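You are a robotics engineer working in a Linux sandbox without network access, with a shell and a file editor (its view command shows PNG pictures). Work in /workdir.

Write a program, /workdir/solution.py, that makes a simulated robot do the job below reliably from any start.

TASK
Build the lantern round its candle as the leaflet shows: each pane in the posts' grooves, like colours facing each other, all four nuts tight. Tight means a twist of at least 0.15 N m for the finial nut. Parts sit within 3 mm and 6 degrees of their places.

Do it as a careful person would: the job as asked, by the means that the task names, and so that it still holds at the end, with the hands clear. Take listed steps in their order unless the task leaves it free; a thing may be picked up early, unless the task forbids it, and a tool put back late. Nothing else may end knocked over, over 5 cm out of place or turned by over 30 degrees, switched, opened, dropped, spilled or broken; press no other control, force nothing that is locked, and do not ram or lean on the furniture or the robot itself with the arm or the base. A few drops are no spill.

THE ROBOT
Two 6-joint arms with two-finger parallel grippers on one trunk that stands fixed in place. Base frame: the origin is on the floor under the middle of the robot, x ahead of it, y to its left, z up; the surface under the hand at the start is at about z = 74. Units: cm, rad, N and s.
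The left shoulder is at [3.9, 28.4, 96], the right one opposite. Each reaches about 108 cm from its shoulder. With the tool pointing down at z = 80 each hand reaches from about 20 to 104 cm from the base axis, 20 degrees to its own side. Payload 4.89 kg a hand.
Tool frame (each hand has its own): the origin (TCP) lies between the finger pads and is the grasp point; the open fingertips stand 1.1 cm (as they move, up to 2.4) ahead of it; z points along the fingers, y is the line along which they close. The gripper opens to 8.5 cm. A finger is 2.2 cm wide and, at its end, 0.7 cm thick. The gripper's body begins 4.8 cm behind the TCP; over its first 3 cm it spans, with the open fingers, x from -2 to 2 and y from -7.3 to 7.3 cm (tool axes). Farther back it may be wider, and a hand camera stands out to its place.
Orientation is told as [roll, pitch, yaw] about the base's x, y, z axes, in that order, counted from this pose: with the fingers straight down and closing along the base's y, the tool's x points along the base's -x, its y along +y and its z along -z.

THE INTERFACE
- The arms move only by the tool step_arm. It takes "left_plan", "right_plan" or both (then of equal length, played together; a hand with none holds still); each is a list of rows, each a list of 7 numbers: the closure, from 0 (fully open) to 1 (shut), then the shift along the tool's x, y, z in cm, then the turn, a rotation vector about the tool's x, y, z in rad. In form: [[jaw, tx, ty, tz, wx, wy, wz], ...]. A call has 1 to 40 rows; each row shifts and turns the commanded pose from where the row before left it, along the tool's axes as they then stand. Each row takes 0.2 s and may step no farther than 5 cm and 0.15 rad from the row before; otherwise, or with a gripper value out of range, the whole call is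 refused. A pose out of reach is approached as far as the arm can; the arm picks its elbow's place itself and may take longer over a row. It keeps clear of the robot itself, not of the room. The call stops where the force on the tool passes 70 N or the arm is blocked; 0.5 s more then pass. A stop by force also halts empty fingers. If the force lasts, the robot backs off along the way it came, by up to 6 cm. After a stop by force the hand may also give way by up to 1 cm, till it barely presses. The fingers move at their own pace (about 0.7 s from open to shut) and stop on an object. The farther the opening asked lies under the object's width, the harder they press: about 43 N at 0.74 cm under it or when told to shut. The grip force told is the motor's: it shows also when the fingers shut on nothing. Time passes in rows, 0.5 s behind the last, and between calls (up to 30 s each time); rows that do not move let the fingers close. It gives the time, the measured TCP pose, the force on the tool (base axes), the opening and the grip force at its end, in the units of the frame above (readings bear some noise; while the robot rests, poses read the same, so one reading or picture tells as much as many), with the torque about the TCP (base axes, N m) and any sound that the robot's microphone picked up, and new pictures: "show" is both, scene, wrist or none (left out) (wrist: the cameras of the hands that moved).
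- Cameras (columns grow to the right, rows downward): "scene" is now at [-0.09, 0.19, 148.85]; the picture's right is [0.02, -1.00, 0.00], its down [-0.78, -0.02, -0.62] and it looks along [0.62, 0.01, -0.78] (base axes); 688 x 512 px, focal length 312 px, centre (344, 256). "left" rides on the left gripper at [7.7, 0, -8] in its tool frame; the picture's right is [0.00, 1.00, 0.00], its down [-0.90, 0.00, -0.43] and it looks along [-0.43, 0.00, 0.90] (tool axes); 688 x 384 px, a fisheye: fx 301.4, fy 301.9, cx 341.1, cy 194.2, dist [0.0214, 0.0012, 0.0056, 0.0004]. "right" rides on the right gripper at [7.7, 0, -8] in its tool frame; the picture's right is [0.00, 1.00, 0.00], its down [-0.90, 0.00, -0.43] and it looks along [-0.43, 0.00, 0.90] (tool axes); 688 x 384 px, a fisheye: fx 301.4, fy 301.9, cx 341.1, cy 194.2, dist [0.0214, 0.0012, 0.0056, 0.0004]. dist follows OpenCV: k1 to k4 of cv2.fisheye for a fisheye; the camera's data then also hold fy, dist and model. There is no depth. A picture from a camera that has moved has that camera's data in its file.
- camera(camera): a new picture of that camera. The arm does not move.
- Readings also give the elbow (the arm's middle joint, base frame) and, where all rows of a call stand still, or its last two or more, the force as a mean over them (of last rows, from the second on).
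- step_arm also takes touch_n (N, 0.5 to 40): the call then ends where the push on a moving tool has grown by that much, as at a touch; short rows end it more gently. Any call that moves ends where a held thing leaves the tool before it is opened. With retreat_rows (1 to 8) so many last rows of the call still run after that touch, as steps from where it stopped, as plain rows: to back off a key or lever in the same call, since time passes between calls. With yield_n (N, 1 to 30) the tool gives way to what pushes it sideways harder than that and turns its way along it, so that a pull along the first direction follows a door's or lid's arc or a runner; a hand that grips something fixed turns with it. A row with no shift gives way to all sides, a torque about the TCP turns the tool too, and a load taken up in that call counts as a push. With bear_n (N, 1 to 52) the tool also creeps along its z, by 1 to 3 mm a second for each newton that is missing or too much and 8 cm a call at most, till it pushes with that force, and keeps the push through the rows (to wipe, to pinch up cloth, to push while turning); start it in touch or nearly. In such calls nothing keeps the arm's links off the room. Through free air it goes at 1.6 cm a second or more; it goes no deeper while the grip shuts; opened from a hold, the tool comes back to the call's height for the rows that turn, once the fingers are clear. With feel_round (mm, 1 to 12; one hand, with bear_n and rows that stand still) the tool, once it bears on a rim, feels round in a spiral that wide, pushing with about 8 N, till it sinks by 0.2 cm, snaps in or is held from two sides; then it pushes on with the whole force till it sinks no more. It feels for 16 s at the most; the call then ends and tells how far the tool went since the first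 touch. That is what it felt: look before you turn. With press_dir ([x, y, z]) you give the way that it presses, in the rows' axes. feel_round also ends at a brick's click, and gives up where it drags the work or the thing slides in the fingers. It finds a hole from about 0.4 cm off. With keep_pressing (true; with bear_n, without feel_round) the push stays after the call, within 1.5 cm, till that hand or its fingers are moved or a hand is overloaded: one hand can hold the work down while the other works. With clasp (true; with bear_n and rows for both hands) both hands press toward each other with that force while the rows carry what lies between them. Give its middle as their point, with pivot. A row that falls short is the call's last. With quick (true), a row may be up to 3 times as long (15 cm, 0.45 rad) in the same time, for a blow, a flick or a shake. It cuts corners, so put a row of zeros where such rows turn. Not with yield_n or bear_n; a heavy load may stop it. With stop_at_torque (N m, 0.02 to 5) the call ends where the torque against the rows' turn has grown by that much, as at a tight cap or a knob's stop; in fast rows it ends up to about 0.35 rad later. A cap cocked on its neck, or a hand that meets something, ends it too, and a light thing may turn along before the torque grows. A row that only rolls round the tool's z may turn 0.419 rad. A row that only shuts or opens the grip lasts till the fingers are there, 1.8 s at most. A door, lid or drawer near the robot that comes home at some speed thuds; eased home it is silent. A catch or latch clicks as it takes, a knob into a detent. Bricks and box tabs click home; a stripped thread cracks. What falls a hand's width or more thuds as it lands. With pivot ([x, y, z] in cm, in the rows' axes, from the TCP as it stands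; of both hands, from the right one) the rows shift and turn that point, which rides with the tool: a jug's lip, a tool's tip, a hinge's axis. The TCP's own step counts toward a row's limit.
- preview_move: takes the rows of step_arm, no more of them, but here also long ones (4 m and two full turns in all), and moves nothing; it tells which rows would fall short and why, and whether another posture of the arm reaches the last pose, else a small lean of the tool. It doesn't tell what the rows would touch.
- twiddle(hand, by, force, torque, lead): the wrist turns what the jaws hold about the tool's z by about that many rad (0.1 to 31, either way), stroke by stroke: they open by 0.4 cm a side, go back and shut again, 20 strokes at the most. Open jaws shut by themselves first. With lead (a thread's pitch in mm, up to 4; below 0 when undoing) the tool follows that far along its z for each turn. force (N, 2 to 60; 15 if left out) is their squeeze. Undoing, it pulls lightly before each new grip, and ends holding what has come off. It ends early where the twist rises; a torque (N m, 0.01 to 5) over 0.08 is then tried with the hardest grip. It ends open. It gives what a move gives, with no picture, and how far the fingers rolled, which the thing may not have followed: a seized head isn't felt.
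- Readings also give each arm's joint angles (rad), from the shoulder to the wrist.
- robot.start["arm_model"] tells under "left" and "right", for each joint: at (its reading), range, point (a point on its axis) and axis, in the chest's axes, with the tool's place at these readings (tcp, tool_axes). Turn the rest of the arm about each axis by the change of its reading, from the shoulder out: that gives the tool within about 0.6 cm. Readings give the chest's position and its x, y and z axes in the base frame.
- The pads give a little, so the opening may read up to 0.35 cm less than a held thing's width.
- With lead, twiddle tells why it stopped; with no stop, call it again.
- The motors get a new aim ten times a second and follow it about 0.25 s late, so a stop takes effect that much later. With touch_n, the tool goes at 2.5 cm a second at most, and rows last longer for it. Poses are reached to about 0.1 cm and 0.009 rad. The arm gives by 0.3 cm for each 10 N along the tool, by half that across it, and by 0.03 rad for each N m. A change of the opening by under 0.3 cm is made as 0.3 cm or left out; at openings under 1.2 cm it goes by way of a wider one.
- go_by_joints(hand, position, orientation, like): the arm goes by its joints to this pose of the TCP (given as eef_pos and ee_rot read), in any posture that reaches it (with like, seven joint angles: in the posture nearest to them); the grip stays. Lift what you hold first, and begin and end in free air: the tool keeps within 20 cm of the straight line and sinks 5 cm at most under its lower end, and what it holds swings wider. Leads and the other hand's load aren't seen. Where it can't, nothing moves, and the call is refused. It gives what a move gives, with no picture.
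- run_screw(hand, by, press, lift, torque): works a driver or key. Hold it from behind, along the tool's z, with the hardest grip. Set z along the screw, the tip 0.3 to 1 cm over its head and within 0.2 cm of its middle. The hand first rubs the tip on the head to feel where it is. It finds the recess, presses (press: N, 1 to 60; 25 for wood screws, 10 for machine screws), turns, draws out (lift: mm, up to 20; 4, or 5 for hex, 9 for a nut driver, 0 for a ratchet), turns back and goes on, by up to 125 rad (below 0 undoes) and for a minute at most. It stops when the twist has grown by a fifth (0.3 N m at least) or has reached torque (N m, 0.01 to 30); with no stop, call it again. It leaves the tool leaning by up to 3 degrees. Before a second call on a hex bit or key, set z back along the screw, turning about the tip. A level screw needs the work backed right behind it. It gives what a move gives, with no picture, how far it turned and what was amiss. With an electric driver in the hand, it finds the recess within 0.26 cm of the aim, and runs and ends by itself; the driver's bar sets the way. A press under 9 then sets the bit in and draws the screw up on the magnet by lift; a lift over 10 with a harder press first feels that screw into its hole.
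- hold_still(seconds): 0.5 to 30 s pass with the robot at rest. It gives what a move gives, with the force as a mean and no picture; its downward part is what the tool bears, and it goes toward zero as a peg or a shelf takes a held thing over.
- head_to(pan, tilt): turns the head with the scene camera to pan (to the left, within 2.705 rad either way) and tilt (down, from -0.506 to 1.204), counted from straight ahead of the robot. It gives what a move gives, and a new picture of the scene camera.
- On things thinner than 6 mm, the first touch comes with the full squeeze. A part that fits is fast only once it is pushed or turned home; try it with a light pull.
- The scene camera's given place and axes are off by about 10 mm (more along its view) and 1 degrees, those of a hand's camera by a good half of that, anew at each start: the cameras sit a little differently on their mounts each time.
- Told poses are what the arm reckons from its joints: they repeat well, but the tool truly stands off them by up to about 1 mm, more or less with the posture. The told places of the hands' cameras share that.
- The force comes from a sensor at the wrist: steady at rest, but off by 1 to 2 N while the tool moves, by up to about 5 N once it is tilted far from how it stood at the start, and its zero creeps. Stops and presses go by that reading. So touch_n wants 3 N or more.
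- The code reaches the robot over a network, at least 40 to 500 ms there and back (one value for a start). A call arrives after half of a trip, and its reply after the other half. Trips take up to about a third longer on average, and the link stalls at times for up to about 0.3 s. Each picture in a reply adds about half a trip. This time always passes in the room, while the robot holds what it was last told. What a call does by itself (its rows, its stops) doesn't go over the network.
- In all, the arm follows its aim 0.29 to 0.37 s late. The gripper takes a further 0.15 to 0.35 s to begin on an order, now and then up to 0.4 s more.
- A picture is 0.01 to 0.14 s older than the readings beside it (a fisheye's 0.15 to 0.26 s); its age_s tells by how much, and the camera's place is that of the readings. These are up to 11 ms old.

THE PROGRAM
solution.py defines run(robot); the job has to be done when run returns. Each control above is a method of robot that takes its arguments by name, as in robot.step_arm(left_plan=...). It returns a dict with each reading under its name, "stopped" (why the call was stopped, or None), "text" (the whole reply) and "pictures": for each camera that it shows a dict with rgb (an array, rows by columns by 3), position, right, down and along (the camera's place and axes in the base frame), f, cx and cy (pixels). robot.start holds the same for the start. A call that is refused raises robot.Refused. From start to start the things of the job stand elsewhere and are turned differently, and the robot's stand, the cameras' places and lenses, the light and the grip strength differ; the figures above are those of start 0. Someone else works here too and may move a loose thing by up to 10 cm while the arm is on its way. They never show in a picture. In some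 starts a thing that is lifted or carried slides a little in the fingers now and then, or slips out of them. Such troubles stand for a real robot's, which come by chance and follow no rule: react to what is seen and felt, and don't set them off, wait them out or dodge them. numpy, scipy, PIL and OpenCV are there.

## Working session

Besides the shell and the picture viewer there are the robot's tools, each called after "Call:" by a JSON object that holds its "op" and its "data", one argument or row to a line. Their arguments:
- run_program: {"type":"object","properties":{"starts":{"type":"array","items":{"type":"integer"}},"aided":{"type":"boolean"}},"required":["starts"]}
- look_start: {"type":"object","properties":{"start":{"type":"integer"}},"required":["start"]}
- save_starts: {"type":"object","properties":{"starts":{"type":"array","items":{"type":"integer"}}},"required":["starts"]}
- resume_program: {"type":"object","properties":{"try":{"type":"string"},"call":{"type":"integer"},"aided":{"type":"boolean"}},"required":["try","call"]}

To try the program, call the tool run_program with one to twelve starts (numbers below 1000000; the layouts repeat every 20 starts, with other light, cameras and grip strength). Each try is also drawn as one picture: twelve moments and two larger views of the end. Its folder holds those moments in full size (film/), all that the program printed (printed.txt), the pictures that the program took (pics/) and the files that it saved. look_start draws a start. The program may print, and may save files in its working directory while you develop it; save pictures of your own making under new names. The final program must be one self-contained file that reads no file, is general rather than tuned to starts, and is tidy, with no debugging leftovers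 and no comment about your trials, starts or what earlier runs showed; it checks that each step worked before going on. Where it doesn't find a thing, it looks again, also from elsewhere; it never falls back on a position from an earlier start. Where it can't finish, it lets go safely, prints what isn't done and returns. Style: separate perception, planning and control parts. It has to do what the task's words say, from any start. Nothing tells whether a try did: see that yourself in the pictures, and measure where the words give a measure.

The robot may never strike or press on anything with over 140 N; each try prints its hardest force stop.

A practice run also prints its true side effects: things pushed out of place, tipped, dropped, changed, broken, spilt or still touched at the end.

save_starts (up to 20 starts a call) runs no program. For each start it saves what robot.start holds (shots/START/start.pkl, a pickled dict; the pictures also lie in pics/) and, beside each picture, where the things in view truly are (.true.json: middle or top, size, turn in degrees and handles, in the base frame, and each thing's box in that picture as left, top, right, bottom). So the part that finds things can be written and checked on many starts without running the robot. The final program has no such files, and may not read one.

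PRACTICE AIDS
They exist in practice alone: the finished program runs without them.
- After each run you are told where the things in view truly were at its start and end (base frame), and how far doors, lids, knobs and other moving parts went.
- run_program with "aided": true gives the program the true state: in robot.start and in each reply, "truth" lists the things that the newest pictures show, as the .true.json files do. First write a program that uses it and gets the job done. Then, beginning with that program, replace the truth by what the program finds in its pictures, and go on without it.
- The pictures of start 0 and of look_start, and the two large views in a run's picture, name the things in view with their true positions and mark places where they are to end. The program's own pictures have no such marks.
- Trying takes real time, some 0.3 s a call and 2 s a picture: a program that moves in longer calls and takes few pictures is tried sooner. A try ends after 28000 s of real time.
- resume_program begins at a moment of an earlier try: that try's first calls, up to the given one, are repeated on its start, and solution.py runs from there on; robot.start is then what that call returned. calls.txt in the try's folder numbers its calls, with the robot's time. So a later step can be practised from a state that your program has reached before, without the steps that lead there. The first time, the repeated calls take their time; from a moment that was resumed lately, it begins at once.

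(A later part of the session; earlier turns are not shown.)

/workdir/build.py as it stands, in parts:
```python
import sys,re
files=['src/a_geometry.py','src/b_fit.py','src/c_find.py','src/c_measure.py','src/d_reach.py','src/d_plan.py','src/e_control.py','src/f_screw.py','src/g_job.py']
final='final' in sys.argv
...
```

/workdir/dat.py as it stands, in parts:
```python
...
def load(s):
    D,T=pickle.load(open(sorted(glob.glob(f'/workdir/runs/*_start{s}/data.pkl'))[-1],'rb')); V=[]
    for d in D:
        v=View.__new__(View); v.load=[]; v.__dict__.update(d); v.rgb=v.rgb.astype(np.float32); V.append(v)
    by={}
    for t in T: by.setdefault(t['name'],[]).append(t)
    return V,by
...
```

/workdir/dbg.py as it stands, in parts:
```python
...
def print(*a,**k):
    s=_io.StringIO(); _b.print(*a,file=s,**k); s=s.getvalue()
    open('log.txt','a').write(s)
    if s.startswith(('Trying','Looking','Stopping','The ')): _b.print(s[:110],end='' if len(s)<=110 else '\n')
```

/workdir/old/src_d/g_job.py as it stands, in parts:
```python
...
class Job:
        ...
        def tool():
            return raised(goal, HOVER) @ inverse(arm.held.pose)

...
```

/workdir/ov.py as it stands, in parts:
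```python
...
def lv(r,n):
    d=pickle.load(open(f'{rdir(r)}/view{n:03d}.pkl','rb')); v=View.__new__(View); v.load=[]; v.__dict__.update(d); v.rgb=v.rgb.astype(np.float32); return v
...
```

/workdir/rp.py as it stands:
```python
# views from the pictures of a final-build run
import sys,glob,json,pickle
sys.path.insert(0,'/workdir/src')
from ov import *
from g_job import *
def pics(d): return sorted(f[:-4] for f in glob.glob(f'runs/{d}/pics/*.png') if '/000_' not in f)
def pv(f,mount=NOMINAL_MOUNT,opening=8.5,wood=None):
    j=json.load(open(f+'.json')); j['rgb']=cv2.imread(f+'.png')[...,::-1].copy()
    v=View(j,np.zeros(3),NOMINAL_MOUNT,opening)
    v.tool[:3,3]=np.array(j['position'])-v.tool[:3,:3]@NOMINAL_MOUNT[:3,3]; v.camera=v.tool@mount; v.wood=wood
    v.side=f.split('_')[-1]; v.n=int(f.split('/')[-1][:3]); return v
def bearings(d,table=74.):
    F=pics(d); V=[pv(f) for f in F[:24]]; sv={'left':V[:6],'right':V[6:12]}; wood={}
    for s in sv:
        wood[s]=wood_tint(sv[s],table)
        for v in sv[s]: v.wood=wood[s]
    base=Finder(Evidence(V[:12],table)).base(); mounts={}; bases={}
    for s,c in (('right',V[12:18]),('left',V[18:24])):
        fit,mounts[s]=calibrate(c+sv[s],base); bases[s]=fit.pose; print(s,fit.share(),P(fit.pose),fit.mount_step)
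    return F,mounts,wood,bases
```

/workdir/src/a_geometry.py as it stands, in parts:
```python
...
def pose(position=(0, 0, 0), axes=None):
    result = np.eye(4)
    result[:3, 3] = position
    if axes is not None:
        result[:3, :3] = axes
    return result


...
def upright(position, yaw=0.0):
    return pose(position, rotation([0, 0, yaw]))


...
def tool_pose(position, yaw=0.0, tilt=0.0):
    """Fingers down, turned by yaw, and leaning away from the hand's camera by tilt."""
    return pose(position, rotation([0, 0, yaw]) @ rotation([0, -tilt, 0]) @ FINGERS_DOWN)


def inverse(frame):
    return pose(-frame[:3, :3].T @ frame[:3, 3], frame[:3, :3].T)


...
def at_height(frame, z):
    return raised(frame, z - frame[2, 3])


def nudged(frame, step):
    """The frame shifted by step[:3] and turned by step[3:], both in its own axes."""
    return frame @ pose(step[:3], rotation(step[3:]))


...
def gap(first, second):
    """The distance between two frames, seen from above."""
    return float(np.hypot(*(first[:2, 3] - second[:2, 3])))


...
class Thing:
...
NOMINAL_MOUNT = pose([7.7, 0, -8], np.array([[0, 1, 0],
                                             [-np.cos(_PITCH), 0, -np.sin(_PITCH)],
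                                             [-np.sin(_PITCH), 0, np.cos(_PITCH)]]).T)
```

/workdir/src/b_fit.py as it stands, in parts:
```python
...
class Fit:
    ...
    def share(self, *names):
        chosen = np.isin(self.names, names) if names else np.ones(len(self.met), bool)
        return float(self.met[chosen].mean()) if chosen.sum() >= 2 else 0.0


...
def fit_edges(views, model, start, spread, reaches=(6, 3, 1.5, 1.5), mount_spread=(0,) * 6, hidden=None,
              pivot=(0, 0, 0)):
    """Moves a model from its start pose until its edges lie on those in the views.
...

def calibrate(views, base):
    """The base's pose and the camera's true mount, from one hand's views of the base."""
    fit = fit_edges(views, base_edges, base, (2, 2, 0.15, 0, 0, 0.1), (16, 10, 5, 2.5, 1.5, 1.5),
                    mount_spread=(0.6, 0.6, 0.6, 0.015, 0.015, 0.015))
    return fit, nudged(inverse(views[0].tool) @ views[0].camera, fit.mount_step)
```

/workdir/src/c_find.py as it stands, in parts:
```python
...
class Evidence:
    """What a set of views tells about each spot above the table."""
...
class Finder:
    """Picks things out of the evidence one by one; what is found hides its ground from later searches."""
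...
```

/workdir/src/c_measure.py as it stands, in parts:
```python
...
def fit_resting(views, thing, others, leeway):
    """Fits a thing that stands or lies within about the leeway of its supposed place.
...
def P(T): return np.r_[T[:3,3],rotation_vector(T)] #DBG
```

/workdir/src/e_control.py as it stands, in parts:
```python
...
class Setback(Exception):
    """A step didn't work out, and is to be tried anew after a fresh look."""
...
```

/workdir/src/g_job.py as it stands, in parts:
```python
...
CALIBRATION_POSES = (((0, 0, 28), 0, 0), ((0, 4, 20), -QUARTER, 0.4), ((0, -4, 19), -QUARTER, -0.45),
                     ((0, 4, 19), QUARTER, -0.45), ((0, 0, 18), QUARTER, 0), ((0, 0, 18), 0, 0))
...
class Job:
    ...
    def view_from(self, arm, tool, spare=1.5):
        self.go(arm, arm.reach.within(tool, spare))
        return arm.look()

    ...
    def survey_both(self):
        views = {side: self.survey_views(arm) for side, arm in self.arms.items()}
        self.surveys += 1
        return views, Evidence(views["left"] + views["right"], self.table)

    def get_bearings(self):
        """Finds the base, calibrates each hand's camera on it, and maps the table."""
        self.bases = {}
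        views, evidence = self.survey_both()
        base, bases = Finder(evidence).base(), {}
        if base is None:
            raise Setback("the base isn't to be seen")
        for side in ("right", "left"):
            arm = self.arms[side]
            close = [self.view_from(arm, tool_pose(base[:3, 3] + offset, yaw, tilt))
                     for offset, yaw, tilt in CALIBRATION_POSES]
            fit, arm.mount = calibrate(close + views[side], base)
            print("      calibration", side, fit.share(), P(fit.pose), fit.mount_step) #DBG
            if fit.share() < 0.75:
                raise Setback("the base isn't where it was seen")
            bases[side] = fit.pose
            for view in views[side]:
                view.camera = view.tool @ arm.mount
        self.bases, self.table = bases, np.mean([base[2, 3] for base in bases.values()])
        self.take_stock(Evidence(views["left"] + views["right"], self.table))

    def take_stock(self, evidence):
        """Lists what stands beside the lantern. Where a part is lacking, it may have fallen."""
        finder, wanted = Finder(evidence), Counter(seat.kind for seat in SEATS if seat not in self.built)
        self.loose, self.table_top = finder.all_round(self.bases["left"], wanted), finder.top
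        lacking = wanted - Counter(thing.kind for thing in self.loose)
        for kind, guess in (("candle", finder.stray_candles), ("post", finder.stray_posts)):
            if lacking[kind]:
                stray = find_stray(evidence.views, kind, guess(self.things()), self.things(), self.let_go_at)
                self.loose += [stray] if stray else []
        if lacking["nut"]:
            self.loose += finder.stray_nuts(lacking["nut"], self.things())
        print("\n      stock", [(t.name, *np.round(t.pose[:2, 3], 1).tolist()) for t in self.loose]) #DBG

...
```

```bash
cd /workdir && python3 - <<'E'
def sub(p,a,b):
    s=open(p).read(); assert s.count(a)==1,(p,a); open(p,'w').write(s.replace(a,b))
s=open('src/b_fit.py').read()
a=s[s.index('def calibrate(views, base):'):]
sub('src/b_fit.py',a,'''def calibrate(views, base, height_leeway):
    """The base's pose and the camera's true mount, from one hand's views of the base."""
    fit = fit_edges(views, base_edges, base, (2, 2, height_leeway, 0, 0, 0.1), (16, 10, 5, 2.5, 1.5, 1.5),
                    mount_spread=(0.6, 0.6, 0.6, 0.015, 0.015, 0.015))
    return fit, nudged(inverse(views[0].tool) @ views[0].camera, fit.mount_step)
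''')
s=open('src/g_job.py').read()
a=s[s.index('    def get_bearings(self):'):s.index('    def take_stock(')]
sub('src/g_job.py',a,'''    def get_bearings(self):
        """Finds the base, calibrates both hands' cameras on it to one table height, and maps the table."""
        self.bases = {}
        views, evidence = self.survey_both()
        base, shots, bases = Finder(evidence).base(), {}, {}
        if base is None:
            raise Setback("the base isn't to be seen")
        for side in ("right", "left"):
            shots[side] = [self.view_from(self.arms[side], tool_pose(base[:3, 3] + offset, yaw, tilt))
                           for offset, yaw, tilt in CALIBRATION_POSES] + views[side]
        rough = {side: calibrate(shots[side], base, 0.15)[0].pose for side in shots}
        table = np.mean([found[2, 3] for found in rough.values()])
        for side, arm in self.arms.items():
            fit, arm.mount = calibrate(shots[side], at_height(rough[side], table), 0)
            print("      calibration", side, fit.share(), P(rough[side]), P(fit.pose), fit.mount_step) #DBG
            if fit.share() < 0.75:
                raise Setback("the base isn't where it was seen")
            bases[side] = fit.pose
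            for view in views[side]:
                view.camera = view.tool @ arm.mount
        self.bases, self.table = bases, table
        self.take_stock(Evidence(views["left"] + views["right"], self.table))

''')
E
cat > m95.py <<'E'
from rp import *
import c_measure,time
c_measure.print=lambda *a,**k:None
for d in sorted(glob.glob('runs/03[012]_*'))[::2]:
    r=(int(d[5:8]),int(d.split('start')[1])); V=[lv(r,n) for n in range(24)]
    for v in V: v.camera=v.tool@NOMINAL_MOUNT
    shots={'right':V[12:18]+V[6:12],'left':V[18:24]+V[:6]}
    L=open(d+'/log.txt').read()
    base=upright([*np.round(V[12].tool[:2,3],2),74.])
    rough={s:calibrate(shots[s],base,.15) for s in shots}; table=np.mean([f.pose[2,3] for f,_ in rough.values()])
    new={s:calibrate(shots[s],at_height(rough[s][0].pose,table),0) for s in shots}
    out=f"{r} "+' '.join(f"{s[0]} z {rough[s][0].pose[2,3]:.2f} share {rough[s][0].share():.3f}>{new[s][0].share():.3f} dxy {gap(rough[s][0].pose,new[s][0].pose):.3f} dmount {np.round(new[s][1][:3,3]-rough[s][1][:3,3],2)}" for s in shots)
    print(out)
E
time python3 m95.py
```

```text
(30, 30) r z 74.09 share 0.984>0.972 dxy 0.002 dmount [-0.    0.01  0.03] l z 74.00 share 0.975>0.977 dxy 0.002 dmount [ 0.01  0.   -0.04]
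(30, 32) r z 74.07 share 0.977>0.977 dxy 0.000 dmount [0.   0.   0.01] l z 74.05 share 0.971>0.973 dxy 0.000 dmount [ 0.    0.   -0.01]
(30, 34) r z 74.04 share 0.978>0.974 dxy 0.000 dmount [0.   0.   0.01] l z 74.02 share 0.972>0.971 dxy 0.000 dmount [-0.    0.   -0.01]
(30, 37) r z 74.07 share 0.957>0.950 dxy 0.002 dmount [0.   0.   0.02] l z 74.02 share 0.953>0.957 dxy 0.001 dmount [ 0.    0.   -0.02]
(31, 39) r z 74.03 share 0.966>0.964 dxy 0.000 dmount [0.   0.   0.01] l z 74.01 share 0.966>0.968 dxy 0.001 dmount [ 0.    0.   -0.01]
(31, 41) r z 74.06 share 0.971>0.971 dxy 0.000 dmount [ 0.   -0.   -0.01] l z 74.09 share 0.961>0.958 dxy 0.001 dmount [-0.   -0.    0.01]
(31, 45) r z 73.99 share 0.967>0.968 dxy 0.000 dmount [ 0.   -0.   -0.01] l z 74.01 share 0.973>0.973 dxy 0.000 dmount [ 0.   -0.    0.01]
(31, 47) r z 73.86 share 0.272>0.288 dxy 0.828 dmount [ 1.21 -0.12  0.22] l z 74.39 share 0.267>0.303 dxy 0.834 dmount [0.36 0.57 0.26]
(32, 50) r z 74.06 share 0.983>0.981 dxy 0.001 dmount [-0.    0.    0.02] l z 74.02 share 0.975>0.976 dxy 0.001 dmount [-0.    0.   -0.02]
(32, 53) r z 74.07 share 0.976>0.977 dxy 0.000 dmount [ 0. -0. -0.] l z 74.07 share 0.969>0.968 dxy 0.000 dmount [ 0. -0.  0.]
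(32, 55) r z 74.03 share 0.960>0.959 dxy 0.001 dmount [-0.   -0.   -0.01] l z 74.05 share 0.967>0.967 dxy 0.000 dmount [-0.   -0.    0.01]
(32, 57) r z 74.08 share 0.961>0.961 dxy 0.001 dmount [-0. -0.  0.] l z 74.06 share 0.978>0.978 dxy 0.000 dmount [ 0.    0.   -0.01]
real	0m16.955s
user	0m16.397s
sys	0m0.295s
```

```bash
cd /workdir && cat > m96.py <<'E'
import glob,re,collections,numpy as np
D=collections.defaultdict(list)
for f in sorted(glob.glob('runs/03[0-2]*/log.txt')+glob.glob('runs/02[578]*/log.txt')):
    for by,k,m in re.findall(r'\[view \d+ t=\d+ (\w+)\]\s+standing (?:amber |violet )?(\w+): (\S+)',open(f).read()): D[k,by].append(float(m))
    for by,m in re.findall(r'(located|lantern|resurvey)[ a-z]*:? (?:\d+ )?([01]\.\d+)',open(f).read()): D[by,''].append(float(m))
for k in sorted(D): print(k,len(D[k]),'median',np.median(D[k]).round(2),'lowest',np.sort(D[k])[:10].round(2))
E
python3 m96.py; cat > m97.py <<'E'
from rp import *
import c_measure
c_measure.print=lambda *a,**k:None
F,mounts,wood,bases=pickle.load(open('tmp.pkl','rb'))
byn={int(f.split('/')[-1][:3]):f for f in F}
for z in (73.8,73.85,73.9,73.93,74.0,74.05,74.1):
    print(z,[round(fit_resting([pv(byn[n],mounts['right'],5.5)],Thing('roof',upright([63.4,18.4,z],np.radians(-70))),[],.5)[0],2) for n in (416,419,459,499,541)])
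E
python3 m97.py
```

```text
('candle', 'confirm') 39 median 0.99 lowest [0.91 0.91 0.92 0.93 0.93 0.93 0.94 0.95 0.96 0.96]
('candle', 'pick_up') 41 median 0.96 lowest [0.19 0.66 0.73 0.76 0.77 0.79 0.86 0.86 0.86 0.87]
('candle', 'views_of') 41 median 0.97 lowest [0.93 0.94 0.94 0.94 0.95 0.96 0.96 0.96 0.96 0.97]
('lantern', '') 528 median 0.85 lowest [0. 0. 0. 0. 0. 0. 0. 0. 0. 0.]
('located', '') 204 median 0.83 lowest [0.18 0.22 0.67 0.68 0.68 0.69 0.71 0.71 0.71 0.72]
('nut', 'confirm') 21 median 1.0 lowest [0.96 0.98 1.   1.   1.   1.   1.   1.   1.   1.  ]
('nut', 'pick_up') 190 median 1.0 lowest [0.   0.   0.43 0.47 0.48 0.52 0.52 0.52 0.56 0.82]
('nut', 'views_of') 42 median 1.0 lowest [0.63 0.73 0.75 0.75 0.75 0.77 0.95 0.96 0.98 0.98]
('pane', 'confirm') 150 median 1.0 lowest [0.69 0.75 0.88 0.91 0.93 0.93 0.94 0.95 0.95 0.95]
('pane', 'pick_up') 163 median 0.95 lowest [0.58 0.6  0.6  0.62 0.76 0.77 0.77 0.78 0.78 0.78]
('pane', 'views_of') 165 median 0.95 lowest [0.6  0.65 0.72 0.77 0.77 0.79 0.79 0.79 0.8  0.8 ]
('post', 'confirm') 167 median 0.91 lowest [0.31 0.32 0.42 0.62 0.7  0.77 0.77 0.79 0.79 0.8 ]
('post', 'pick_up') 163 median 1.0 lowest [0.81 0.91 0.92 0.92 0.92 0.92 0.92 0.92 0.94 0.94]
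('post', 'views_of') 173 median 1.0 lowest [0.25 0.84 0.85 0.87 0.89 0.91 0.91 0.92 0.93 0.93]
('resurvey', '') 46 median 0.81 lowest [0.76 0.76 0.78 0.78 0.79 0.79 0.79 0.79 0.79 0.79]
('roof', 'confirm') 35 median 0.89 lowest [0.71 0.77 0.79 0.8  0.82 0.82 0.83 0.84 0.85 0.85]
('roof', 'pick_up') 37 median 0.99 lowest [0.17 0.3  0.89 0.89 0.94 0.97 0.98 0.98 0.98 0.99]
('roof', 'views_of') 37 median 1.0 lowest [0.93 0.95 0.97 0.98 0.98 0.99 0.99 0.99 0.99 0.99]
73.8 [0.95, 0.94, 1.0, 1.0, 0.99]
73.85 [0.95, 0.92, 1.0, 1.0, 0.99]
73.9 [0.95, 0.91, 1.0, 1.0, 0.99]
73.93 [0.94, 0.86, 1.0, 1.0, 0.99]
74.0 [0.93, 0.78, 0.87, 0.73, 0.92]
74.05 [0.91, 0.5, 0.59, 0.6, 0.74]
74.1 [0.92, 0.49, 0.58, 0.6, 0.57]
```

```bash
cd /workdir && ls && wc -l src/* && cat build.py && cat ev.sh
```

```text
build.py
cal1.py
cal2.py
cal4.pkl
cal4b.pkl
col.py
dat.py
dbg.py
ed.py
ev.sh
exp1.py
exp10.py
exp11.py
exp12.py
exp13.py
exp2.py
exp3.py
exp4.py
exp5.py
exp6.py
exp7.py
exp8.py
exp9.py
exphead.py
explib.py
fuzz.py
lg.py
lint.py
m1.py
m10.py
m11.py
m12.py
m13.py
m14.py
m15.py
m16.py
m17.py
m18.py
m19.py
m2.py
m20.py
m21.py
m22.py
m23.py
m24.py
m25.py
m26.py
m27.py
m28.py
m29.py
m3.py
m30.py
m31.py
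m32.py
m33.py
m34.py
m35.py
m36.py
m37.py
m38.py
m39.py
m4.py
m40.py
m41.py
m42.py
m43.py
m44.py
m45.py
m46.py
m47.py
m48.py
m49.py
m5.py
m50.py
m51.py
m52.py
m53.py
m54.py
m55.py
m56.py
m57.py
m58.py
m59.py
m6.py
m60.py
m61.py
m62.py
m63.py
m64.py
m65.py
m66.py
m67.py
m68.py
m69.py
m7.py
m70.py
m71.py
m72.py
m73.py
m74.py
m75.py
m76.py
m77.py
m78.py
m79.py
m8.py
m80.py
m81.py
m82.py
m83.py
m84.py
m85.py
m86.py
m87.py
m88.py
m89.py
m8x.py
m9.py
m90.py
m91.py
m92.py
m93.py
m94.py
m95.py
m96.py
m97.py
mount4.pkl
old
ov.py
pc.py
pics
rp.py
runs
scenes.pkl
shots
sl.sh
solution.py
src
start0
t.out
t.py
t1.py
t2.py
t_drop.py
t_entry.py
t_nut.py
t_reach.py
t_tight.py
t_twist.py
tmp.pkl
truthtab.py
v
vw.py
   259 src/a_geometry.py
   316 src/b_fit.py
   313 src/c_find.py
   217 src/c_measure.py
   212 src/d_plan.py
    78 src/d_reach.py
   130 src/e_control.py
    77 src/f_screw.py
   517 src/g_job.py
  2119 total
import sys,re
files=['src/a_geometry.py','src/b_fit.py','src/c_find.py','src/c_measure.py','src/d_reach.py','src/d_plan.py','src/e_control.py','src/f_screw.py','src/g_job.py']
final='final' in sys.argv
if not final: files+=['dbg.py']+sys.argv[1:]
out=[]
for f in files:
    s=open(f).read()
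    s=re.sub(r'^from [a-z]_\w+ import \*\n','',s,flags=re.M)
    if final: s=re.sub(r'^.*#DBG\n?','',s,flags=re.M)
    out.append(s.strip('\n'))
open('/workdir/solution.py','w').write('\n\n\n'.join(out)+'\n')
#!/bin/bash
for d in runs/$1_start*; do echo "== $d"; grep -E " from \[|caught at|Looking|SLID|sunk|putting back|lowered (9|12)|attitude" $d/log.txt | sed -e 's/ \+/ /g' -e 's/\[view [0-9]* t=[0-9]* [a-z_]*\]//g' | awk '/ from \[/{cur=$2" "$3" "$4" "$1; next} /caught/{n++; last=$0; c=cur; next} {if(n)print "   ",c,"caught x"n,last; n=0; print "   ",cur,"|",$0} END{if(n)print "   ",c,"caught x"n,last}' | cut -c1-170; done
```

```bash
cd /workdir && cat src/g_job.py
```

```text
from f_screw import *
# =============================================================================
# The job
# =============================================================================

OUTWARD = {"left": 1, "right": -1}
NOMINAL_TABLE = 74.0
SURVEY_SPOTS = ((48, 32), (68, 32), (88, 32), (84, 9), (66, 9), (48, 9))
CALIBRATION_POSES = (((0, 0, 28), 0, 0), ((0, 4, 20), -QUARTER, 0.4), ((0, -4, 19), -QUARTER, -0.45),
                     ((0, 4, 19), QUARTER, -0.45), ((0, 0, 18), QUARTER, 0), ((0, 0, 18), 0, 0))
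# Where a part is tried that doesn't go in at once, as x, y and turn. A pane's two ends each seek their own groove.
HOLE_SPOTS = sorted(((0.12 * (n + m % 2 / 2), 0.1 * m, 0) for n, m in product(range(-3, 4), repeat=2)),
                    key=lambda spot: np.hypot(*spot[:2]))[:19]
GROOVE_SPOTS = sorted(((x, 0.05 * (n + m), 0.05 * (n - m) / PANE_HALF)
                       for x in (0, -0.2, 0.2) for n, m in product(range(-3, 4), repeat=2)),
                      key=lambda spot: np.linalg.norm(np.multiply(spot, (1, 1, 1.6 * PANE_HALF))))[:37]
PLACE_TOLERANCE, TURN_TOLERANCE = 0.3, np.radians(4)
SLIDE_ROOM, HOVER = 2.5, 4.0
TRIES = 8


class Job:
    """Keeps track of what is where, and builds the lantern part by part."""

    def __init__(self, robot):
        self.arms = {side: Arm(robot, side) for side in OUTWARD}
        self.table = NOMINAL_TABLE
        self.bases = {}             # the base's pose as each hand reckons it
        self.built = {}             # for each filled seat, the part, posed from the base
        self.tight = []             # the seats of the nuts that are tight
        self.loose = []             # all that stands beside the lantern
        self.screwing = None
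        self.jostled = False        # whether the lantern may have been pushed since it was last located
        self.table_top = None
        self.let_go_at = pose()     # where a hand last parted with something
        self.surveys = 0

    # ---- what is where

    def lantern(self, side="left"):
        base = self.bases[side]
        return [Thing("base", base)] + [Thing(part.kind, base @ part.pose, part.colour) for part in self.built.values()]

    def things(self, side="left", without=None):
        return [thing for thing in self.loose if thing is not without] + self.lantern(side)

    def planner(self, things=None):
        hands = {side: (arm.reach, arm.aim) for side, arm in self.arms.items()}
        return Planner(hands, self.bases["left"], things or self.things(), self.table_top)

    def move_lantern(self, side, base):
        change = base @ inverse(self.bases[side])
        self.bases = {hand: change @ old for hand, old in self.bases.items()}

    # ---- moving about

    def safe_height(self, arm, tool):
        if not self.bases:
            return self.table + 22
        return max(safe_height(self.things(), frame, arm.held) for frame in (arm.aim, tool)) + bool(arm.held) * SLIDE_ROOM

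    def go(self, arm, tool):
        """Takes this hand to a pose, once the other one is out of the way."""
        for other in self.arms.values():
            if other is not arm:
                self.park(other)
        arm.travel(tool, self.safe_height(arm, tool))

    def park(self, arm):
        rest = tool_pose([45, 50 * OUTWARD[arm.side], self.table + 30])
        if gap(arm.aim, rest) > 1:
            arm.travel(rest, self.safe_height(arm, rest))

    def view_from(self, arm, tool, spare=1.5):
        self.go(arm, arm.reach.within(tool, spare))
        return arm.look()

    # ---- looking

    def survey_views(self, arm):
        """Pictures of the hand's half of the table. Each survey takes them from other places."""
        x, y = ((0, 0), (4, 5), (-4, -4))[self.surveys % 3]
        arm.grip(FULL_OPENING)
        views = [self.view_from(arm, tool_pose([ahead + x, (aside + y) * OUTWARD[arm.side], self.table + 33],
                                               0, -0.2 if ahead < 80 else 0))
                 for ahead, aside in SURVEY_SPOTS]
        arm.wood = wood_tint(views, self.table)
        for view in views:
            view.wood = arm.wood
        return views

    def survey_both(self):
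        views = {side: self.survey_views(arm) for side, arm in self.arms.items()}
        self.surveys += 1
        return views, Evidence(views["left"] + views["right"], self.table)

    def get_bearings(self):
        """Finds the base, calibrates both hands' cameras on it to one table height, and maps the table."""
        self.bases = {}
        views, evidence = self.survey_both()
        base, shots, bases = Finder(evidence).base(), {}, {}
        if base is None:
            raise Setback("the base isn't to be seen")
        for side in ("right", "left"):
            shots[side] = [self.view_from(self.arms[side], tool_pose(base[:3, 3] + offset, yaw, tilt))
                           for offset, yaw, tilt in CALIBRATION_POSES] + views[side]
        rough = {side: calibrate(shots[side], base, 0.15)[0].pose for side in shots}
        table = np.mean([found[2, 3] for found in rough.values()])
        for side, arm in self.arms.items():
            fit, arm.mount = calibrate(shots[side], at_height(rough[side], table), 0)
            print("      calibration", side, fit.share(), P(rough[side]), P(fit.pose), fit.mount_step) #DBG
            if fit.share() < 0.75:
                raise Setback("the base isn't where it was seen")
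            bases[side] = fit.pose
            for view in views[side]:
                view.camera = view.tool @ arm.mount
        self.bases, self.table = bases, table
        self.take_stock(Evidence(views["left"] + views["right"], self.table))

    def take_stock(self, evidence):
        """Lists what stands beside the lantern. Where a part is lacking, it may have fallen."""
        finder, wanted = Finder(evidence), Counter(seat.kind for seat in SEATS if seat not in self.built)
        self.loose, self.table_top = finder.all_round(self.bases["left"], wanted), finder.top
        lacking = wanted - Counter(thing.kind for thing in self.loose)
        for kind, guess in (("candle", finder.stray_candles), ("post", finder.stray_posts)):
            if lacking[kind]:
                stray = find_stray(evidence.views, kind, guess(self.things()), self.things(), self.let_go_at)
                self.loose += [stray] if stray else []
        if lacking["nut"]:
            self.loose += finder.stray_nuts(lacking["nut"], self.things())
        print("\n      stock", [(t.name, *np.round(t.pose[:2, 3], 1).tolist()) for t in self.loose]) #DBG

    def survey(self):
        """Maps the table anew, and follows the lantern if it has been moved."""
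        views, evidence = self.survey_both()
        base, parts, views = self.bases["left"], list(self.built.values()), views["left"] + views["right"]
        fit = fit_lantern(views, base, parts, [], 0.5)
        print("      resurvey", fit.share(), P(inverse(base) @ fit.pose)) #DBG
        found = Finder(evidence).base(any(part.kind == "roof" for part in parts)) if fit.share() < 0.55 else None
        if found is not None:
            guess = upright([*found[:2, 3], base[2, 3]], yaw_of(base) + wrapped(yaw_of(found) - yaw_of(base), QUARTER))
            fit = max(fit, fit_lantern(views, guess, parts, [], 1.5), key=Fit.share)
        if fit.share() >= 0.55 and corner_shift(base, fit.pose) > 0.25:
            self.move_lantern("left", fit.pose)
            self.jostled = True
        self.take_stock(evidence)

    def locate_lantern(self, arm):
        """Measures the lantern's place from three sides. Returns the views."""
        base = self.bases[arm.side]
        spot = [*base[:2, 3], self.safe_height(arm, tool_pose(base[:3, 3])) + 1]
        views = [self.view_from(arm, arm.reach.upright_tool(spot, roll)) for roll in (-2.1, 0, 2.1)]
        fit = fit_lantern(views, base, list(self.built.values()), self.loose, 0.4)
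        print(f"      located {arm.side}: {len(fit.met)} {fit.share():.2f}", P(inverse(base) @ fit.pose)[[0, 1, 5]], self.jostled) #DBG
        if fit.share() >= 0.55:
            self.move_lantern(arm.side, fit.pose)
            self.jostled = False
        return views

    def sight_lantern(self, arm, view):
        """Checks that the lantern stands where it did, as far as the view shows it."""
        base = self.bases[arm.side]
        fit = fit_lantern([view], base, list(self.built.values()), self.loose, 0.2)
        print(f"      lantern: {len(fit.met)} {fit.share():.2f}", P(inverse(base) @ fit.pose)[[0, 1, 5]]) #DBG
        if len(fit.met) >= 30 and (fit.share() < 0.35 or corner_shift(base, fit.pose) > 0.5):
            self.jostled = True
            raise Setback("the lantern isn't where it was")

    def remeasure(self, arm, thing, view):
        found = measure_resting(view, thing, self.things(arm.side, thing))
        if found is None:
            raise Setback(f"the {thing.name} isn't where it was seen")
        thing.pose = found

    def views_of(self, transfer):
        """Looks at the part from the safe height, from up to three sides. Yields the views so far."""
        arm, thing = self.arms[transfer.side], transfer.thing
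        pick, views = thing.pose @ transfer.grip, []
        arm.grip(HANDLING[thing.kind].opening)
        above = arm.reach.within(at_height(pick, self.safe_height(arm, pick) + 1))
        sideways = [arm.reach.upright_tool(above[:3, 3], roll) @ pose([-4, 0, -2]) for roll in (QUARTER, -QUARTER)]
        for tool in (above, *sideways):
            views.append(self.view_from(arm, tool))
            if thing.kind != "nut":
                self.remeasure(arm, thing, views[-1])
            yield views

    def look_over(self, transfer):
        """Checks that the part is there, and finds out how a nut rests, where a wick is and where the grooves are."""
        thing, looks = transfer.thing, self.views_of(transfer)
        if thing.kind == "nut":
            poses = (nut_attitude(views, thing, self.things(transfer.side, thing)) for views in looks)
            found = next((found for found in poses if found is not None), None)
            if found is None:
                raise Setback("the nut isn't where it was seen")
            thing.pose = found
        elif thing.kind == "candle" and lean_of(thing.pose) > 1:
            thing.pose = wick_ahead(list(looks)[-1], thing)
        elif thing.kind == "candle" and not thing.toppled:
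            if not any(wick_on_top(views[-1], thing) for views in looks):
                thing.pose = thing.end_for_end().pose
        elif thing.kind == "post" and not thing.toppled:
            for views in looks:
                thing.pose, clarity = grooves_ahead(views, thing.pose)
                print("      grooves", round(clarity, 2)) #DBG
                if clarity > 0.25:
                    break
        else:
            next(looks)

    def confirm(self, arm, part):
        """Looks at a part that was just put down. Returns its pose, or None where it can't be made out."""
        above = at_height(tool_pose(part.pose[:3, 3], yaw_of(arm.aim)), self.safe_height(arm, arm.aim) + 2)
        for tool in (above, above @ pose([-4, 3, -2]), above @ pose([-4, -3, -2])):
            view = self.view_from(arm, tool)
            found = measure_resting(view, part, self.things(arm.side), 0.25)
            if found is not None and (part.kind != "candle" or wick_on_top(view, Thing("candle", found))):
                return found
        return None

    # ---- choosing

    def open_seats(self, name):
        return [seat for seat in SEATS if seat.name == name and seat not in self.built]

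    def next_step(self, parts):
        """The next transfer for these parts; where there is no other, one that leaves the hand hardly any room."""
        planner, seats = self.planner(), self.open_seats(parts[0].name)
        return planner.next_step(parts, seats) or replace(planner, margin=0.05).next_step(parts, seats)

    def settle(self, plan, *arguments):
        """What the plan gives once the thing that it moves has been looked over, or None."""
        seen = []
        while (transfer := plan(*arguments)) and transfer.thing not in seen:
            self.look_over(transfer)
            seen.append(transfer.thing)
        return transfer

    # ---- picking up

    def take(self, arm, thing, grip):
        """Comes down on the thing with open fingers and grips it."""
        pick, handling = thing.pose @ grip, HANDLING[thing.kind]
        arm.move(at_height(pick, thing.top + 3.5))
        if arm.feel(pick):
            raise Setback(f"something is in the way of the {thing.name}")
        arm.grip(0)
        if not handling.width[0] <= arm.opening <= handling.width[1]:
            raise Setback(f"the fingers didn't close on the {thing.name}")
        landing = between_pads(inverse(arm.pose) @ pick, thing.kind == "roof")
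        arm.held = Thing(thing.kind, landing @ inverse(grip), thing.colour)

    def pick_up(self, transfer):
        arm, thing = self.arms[transfer.side], transfer.thing
        arm.grip(HANDLING[thing.kind].opening)
        self.go(arm, at_height(thing.pose @ transfer.grip, thing.top + 5))
        self.remeasure(arm, thing, arm.look())
        self.take(arm, thing, transfer.grip)
        self.loose.remove(thing)
        arm.move(arm.reach.within(raised(arm.aim, 3.2), SPARE_REACH), stride=0.8)

    # ---- putting down

    def hover(self, arm, goal):
        """Holds the load a little above the goal, and allows for how far it has sunk or turned in the fingers.

        Returns the view from there, or None if it's unclear how the load sits.
        """
        view = self.view_from(arm, raised(goal, HOVER) @ inverse(arm.held.pose), SPARE_REACH)
        drop = measure_drop(view, arm.held)
        if drop is None:
            return None
        arm.held.pose = shifted(arm.held.pose, -drop * view.tool[2, :3])
        if arm.held.kind == "roof":
            arm.held.pose = arm.held.pose @ upright([0, 0, 0], measure_spin(view, arm.held))
        return view

    def line_up(self, arm, goal):
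        """Brings the load's foot just over the place where it meets the lantern on its way to the goal."""
        mouth = at_height(goal, self.bases[arm.side][2, 3] + HANDLING[arm.held.kind].entry)
        for _ in range(3):
            view = self.hover(arm, mouth)
            if view is None:
                raise Setback(f"the {arm.held.name} has slid in the fingers")
            self.sight_lantern(arm, arm.loaded(view))
            if not arm.feel(raised(mouth, 0.3) @ inverse(arm.held.pose)):
                return arm.centre_load(goal)
            self.jostled = True
        raise Setback(f"something is in the way of the {arm.held.name}")

    def enter(self, arm, goal):
        """Dips the load's foot from just over its entry into its hole or grooves, trying spot after spot round the goal."""
        top, start = arm.aim[2, 3], arm.height_over(goal)
        for x, y, turn in GROOVE_SPOTS if arm.held.kind == "pane" else HOLE_SPOTS:
            arm.centre_load(goal @ upright([x, y, 0], turn))
            touched = arm.feel(raised(arm.aim, -min(1.5, start + 0.4)), 4, 0.15)
            if not touched or arm.height_over(goal) < max(start - 1, 0.35):
                return
            print("      caught at", np.round([x, y, turn * 4.5, arm.height_over(goal)], 2)) #DBG
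            self.jostled = True
            arm.follow(at_height(arm.aim, top))
        raise Setback(f"the {arm.held.name} doesn't go in")

    def lower(self, arm, goal):
        """Lets the load down its rod or grooves till it stands."""
        for force in (6, 9, 12):
            if arm.height_over(goal) < 0.35:
                break
            if not arm.feel(raised(arm.aim, -max(arm.height_over(goal) - 1, 0)), force):
                arm.feel(raised(arm.aim, -arm.height_over(goal) - 1), force, 0.15)
            print("      lowered", force, round(arm.height_over(goal), 2), arm.force) #DBG
        if arm.height_over(goal) > 0.5 and not has_sunk(arm.look(), arm.held, arm.height_over(goal)):
            raise Setback(f"the {arm.held.name} doesn't go all the way down")

    def put_on(self, arm, goal):
        """Puts the load into its place in the lantern; a nut is started on its thread."""
        if arm.held.kind == "nut":
            self.screwing = Screwing(arm)
            turn = yaw_of(self.screwing.wound_up(goal[:3, 3]) @ arm.held.pose)
            self.line_up(arm, upright(goal[:3, 3], turn))
            self.screwing.start()
        else:
            self.line_up(arm, goal)
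            self.enter(arm, goal)
            self.lower(arm, goal)

    def set_down(self, arm, goal):
        """Stands or lays the load on the table, by touch."""
        self.hover(arm, raised(goal, 2))
        tool = goal @ inverse(arm.held.pose)
        if not arm.feel(raised(tool, 0.8), 6):
            arm.feel(raised(tool, -0.8), 4, 0.15)

    def slot_in(self, arm, goal):
        """Puts a pane into a slot of the rack, by touch."""
        self.hover(arm, raised(goal, PANE_HEIGHT))
        arm.feel(raised(goal, RACK_TOP - RACK_FLOOR + 0.3) @ inverse(arm.held.pose))
        self.enter(arm, goal)
        self.lower(arm, goal)

    def put_back(self, arm, thing):
        """Returns the load to where it was taken from; a post is stood on the table instead."""
        self.rise(arm)
        goals, base = [thing.pose], self.bases[arm.side]
        if thing.kind == "post":
            spots = [base @ seat.pose for seat in self.planner().open_spots(thing)]
            goals = [spot for spot in spots
                     if clearance(arm.reach, spot @ inverse(arm.held.pose), arm.held, self.things()) > 0.4] + goals
        (self.slot_in if thing.kind == "pane" else self.set_down)(arm, goals[0])
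        arm.release(HANDLING[thing.kind].opening - 0.4)

    def rise(self, arm):
        height = max(arm.aim[2, 3], self.safe_height(arm, arm.aim))
        arm.follow(arm.reach.within(at_height(arm.aim, height), SPARE_REACH), stride=1.5)

    # ---- the whole

    def bring(self, transfer):
        """Carries out a transfer. Returns the part as it then stands."""
        arm, thing = self.arms[transfer.side], transfer.thing
        print(f"   t={arm.reading['time_s']} {transfer.side} {thing.name} from", thing.pose[:2, 3], "yaw", round(yaw_of(thing.pose @ transfer.grip), 2), "tilt", round(lean_of(transfer.grip), 2), "to", transfer.place[:3, 3]) #DBG
        if self.jostled or thing.kind == "pane":
            self.locate_lantern(arm)
        part = Thing(thing.kind, self.bases[arm.side] @ transfer.place, thing.colour)
        try:
            self.pick_up(transfer)
            (self.put_on if transfer.seat in SEATS else self.set_down)(arm, part.pose)
        except Setback:
            if arm.held:
                print("      putting back") #DBG
                self.put_back(arm, thing)
            elif gap(arm.aim @ inverse(transfer.grip), part.pose) < 1:      # lost right over its place: it may be in
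                arm.release(HANDLING[thing.kind].opening - 0.4)
                found = self.confirm(arm, part)
                if found is not None:
                    return Thing(part.kind, found, part.colour)
            raise
        finally:
            self.let_go_at = arm.aim
        arm.release(HANDLING[thing.kind].opening - 0.4)
        if thing.kind != "nut" or transfer.seat not in SEATS:
            if self.jostled:
                self.locate_lantern(arm)
                part.pose = self.bases[arm.side] @ transfer.place
            found = self.confirm(arm, part)
            part.pose = part.pose if found is None else found
        return part

    def fill(self, name):
        """Puts one more part of this name into the lantern. Returns its seat."""
        parts = sorted((thing for thing in self.loose if thing.name == name), key=lambda thing: -thing.pose[0, 3])
        if not parts:
            raise Setback(f"no {name} is to be seen")
        for _ in range(7):
            transfer = self.settle(self.next_step, parts)
            if transfer is None:
                raise Setback(f"no hand can get at the {name}")
            part, base = self.bring(transfer), self.bases[transfer.side]
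            miss = inverse(base @ transfer.place) @ part.pose
            print("      seated", P(miss)[[0, 1, 5]]) #DBG
            if transfer.seat in SEATS and gap(miss, pose()) < PLACE_TOLERANCE and abs(yaw_of(miss)) < TURN_TOLERANCE:
                place = transfer.place @ miss if name == "roof" else transfer.place
                self.built[transfer.seat] = Thing(part.kind, place, part.colour)
                return transfer.seat
            self.loose.append(part)
            parts = [part] if part.name == name else parts
        raise Setback(f"the {name} doesn't come to sit right")

    def turn_post(self, post, turn):
        """Turns a post of the lantern a little, by shifting a pane that stands in its groove."""
        seat = min((seat for seat in self.built if seat.kind == "pane"), key=lambda seat: gap(seat.pose, post.pose))
        base = self.bases["left"]
        pane = Thing("pane", base @ seat.pose, seat.colour)
        others = [thing for thing in self.things() if thing.kind != "pane" or gap(thing.pose, pane.pose) > 1]
        transfer = self.planner(others).assembly(pane, [seat])
        if transfer is None:
            raise Setback("no hand can square the post")
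        arm = self.arms[transfer.side]
        goal = self.bases[arm.side] @ seat.pose
        push = np.cross(np.sign(turn) * UP, goal[:3, 3] - (self.bases[arm.side] @ post.pose)[:3, 3]) / ROD_OFFSET
        arm.grip(HANDLING["pane"].opening)
        self.go(arm, raised(goal @ transfer.grip, 5))
        self.take(arm, Thing("pane", goal, seat.colour), transfer.grip)
        arm.centre_load(shifted(goal, GROOVE_PLAY * push))
        arm.centre_load(goal)
        arm.release(HANDLING["pane"].opening - 0.4)

    def square_posts(self):
        """Checks that the panes have left the posts square, and sets them right if not."""
        arm, posts = self.arms["right"], [seat for seat in SEATS if seat.kind == "post"]
        for _ in range(5):
            views = self.locate_lantern(arm)
            turns = {post: measure_turn(views, self.bases[arm.side] @ post.pose, self.lantern(arm.side)) for post in posts}
            print("      turns", np.degrees(list(turns.values()))) #DBG
            worst = max(posts, key=lambda post: abs(turns[post]))
            if abs(turns[worst]) < TURN_TOLERANCE:
                return
            self.turn_post(worst, -turns[worst])
        print("A post stays a little out of square.")

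    def fasten(self, seat):
        """Screws the nut that was last put on tight."""
        arm = self.screwing.arm
        position = (self.bases[arm.side] @ seat.pose @ grip_on(*HANDLING["nut"].contacts, HANDLING["nut"].ahead))[:3, 3]
        if np.linalg.norm(arm.aim[:3, 3] - position) > 1.5:
            arm.release(HANDLING["nut"].opening)
            self.go(arm, self.screwing.wound_up(position + 3.5 * UP))
            if arm.feel(self.screwing.wound_up(position)):
                raise Setback("something is in the way of the nut")
        self.screwing.finish(position)
        self.tight.append(seat)

    def free_the_nuts(self):
        """Moves those nuts into the open that the finished lantern would keep the hands from."""
        base, seats = self.bases["left"], self.open_seats("nut")
        finished = [Thing("base", base)] + [Thing(seat.kind, base @ seat.pose) for seat in SEATS if seat.kind != "nut"]
        fixtures = [thing for thing in self.loose if thing.kind in ("leaflet", "board", "rack")]
        for nut in [thing for thing in self.loose if thing.kind == "nut" and gap(thing.pose, base) < 18]:
            if not self.planner(finished + fixtures).assembly(nut, seats):
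                transfer = self.settle(lambda: self.planner().aside(nut))
                if transfer:
                    self.loose.append(self.bring(transfer))

    def free_hands(self):
        """Opens and raises the hands; what one still holds is first stood on whatever lies below it."""
        for arm in self.arms.values():
            if arm.held:
                arm.feel(at_height(arm.aim, self.table), 4)
            if arm.jaw == 1:
                arm.release(min(arm.opening + 1.5, FULL_OPENING))
            self.rise(arm)

    def persist(self, step, *arguments):
        """Carries out a step; after a setback it looks round afresh and tries again."""
        for attempt in range(TRIES):
            try:
                if attempt:
                    self.free_hands()
                    if self.bases:
                        self.survey()
                return step(*arguments)
            except Setback as setback:
                if attempt == TRIES - 1:
                    raise
                print(f"Looking again: {setback}.")

    def build(self):
        self.persist(self.get_bearings)
        for name in [seat.name for seat in SEATS]:
            if name == "roof":
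                self.persist(self.square_posts)
            seat = self.persist(self.fill, name)
            if name == "candle":
                self.persist(self.free_the_nuts)
            if name == "nut":
                self.persist(self.fasten, seat)

    def undone(self):
        return [seat.name for seat in SEATS if seat not in (self.tight if seat.kind == "nut" else self.built)]

    def withdraw(self):
        self.free_hands()
        for arm in self.arms.values():
            self.park(arm)


def run(robot):
    job = Job(robot)
    try:
        job.build()
        print("The lantern is built, and its four nuts are tight.")
    except (Setback, robot.Refused) as setback:
        print(f"Stopping: {setback}. Not done: {', '.join(job.undone())}.")
    try:
        job.withdraw()
    except (Setback, robot.Refused) as setback:
        print(f"The hands couldn't be drawn back: {setback}.")
```

```bash
cd /workdir && python3 build.py && python3 -c "import ast;ast.parse(open('solution.py').read());print('ok')" && cat dbg.py && grep -n "def calibrate" -A32 src/*.py
```

```text
ok
import pickle as _pk, inspect as _in
np.set_printoptions(precision=3,suppress=True,linewidth=170)
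_look=Arm.look; _N=[0]
def _look2(self):
    v=_look(self)
    d=dict(v.__dict__); d['rgb']=v.rgb.astype(np.uint8); d['side']=self.side; d['by']=[f.function for f in _in.stack()[1:5]]; d['t']=self.reading['time_s']; d['held']=self.held and (self.held.kind,self.held.pose.copy(),self.held.colour)
    _pk.dump(d,open('view%03d.pkl'%_N[0],'wb'))
    if 'survey_views' not in d['by'] and 'get_bearings' not in d['by']: print('   [view %d t=%.0f %s]'%(_N[0],d['t'],d['by'][d['by'][0]=='view_from']),end='')
    _N[0]+=1
    return v
Arm.look=_look2
import builtins as _b, io as _io
def print(*a,**k):
    s=_io.StringIO(); _b.print(*a,file=s,**k); s=s.getvalue()
    open('log.txt','a').write(s)
    if s.startswith(('Trying','Looking','Stopping','The ')): _b.print(s[:110],end='' if len(s)<=110 else '\n')
src/b_fit.py:312:def calibrate(views, base, height_leeway):
src/b_fit.py-313-    """The base's pose and the camera's true mount, from one hand's views of the base."""
src/b_fit.py-314-    fit = fit_edges(views, base_edges, base, (2, 2, height_leeway, 0, 0, 0.1), (16, 10, 5, 2.5, 1.5, 1.5),
src/b_fit.py-315-                    mount_spread=(0.6, 0.6, 0.6, 0.015, 0.015, 0.015))
src/b_fit.py-316-    return fit, nudged(inverse(views[0].tool) @ views[0].camera, fit.mount_step)
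```

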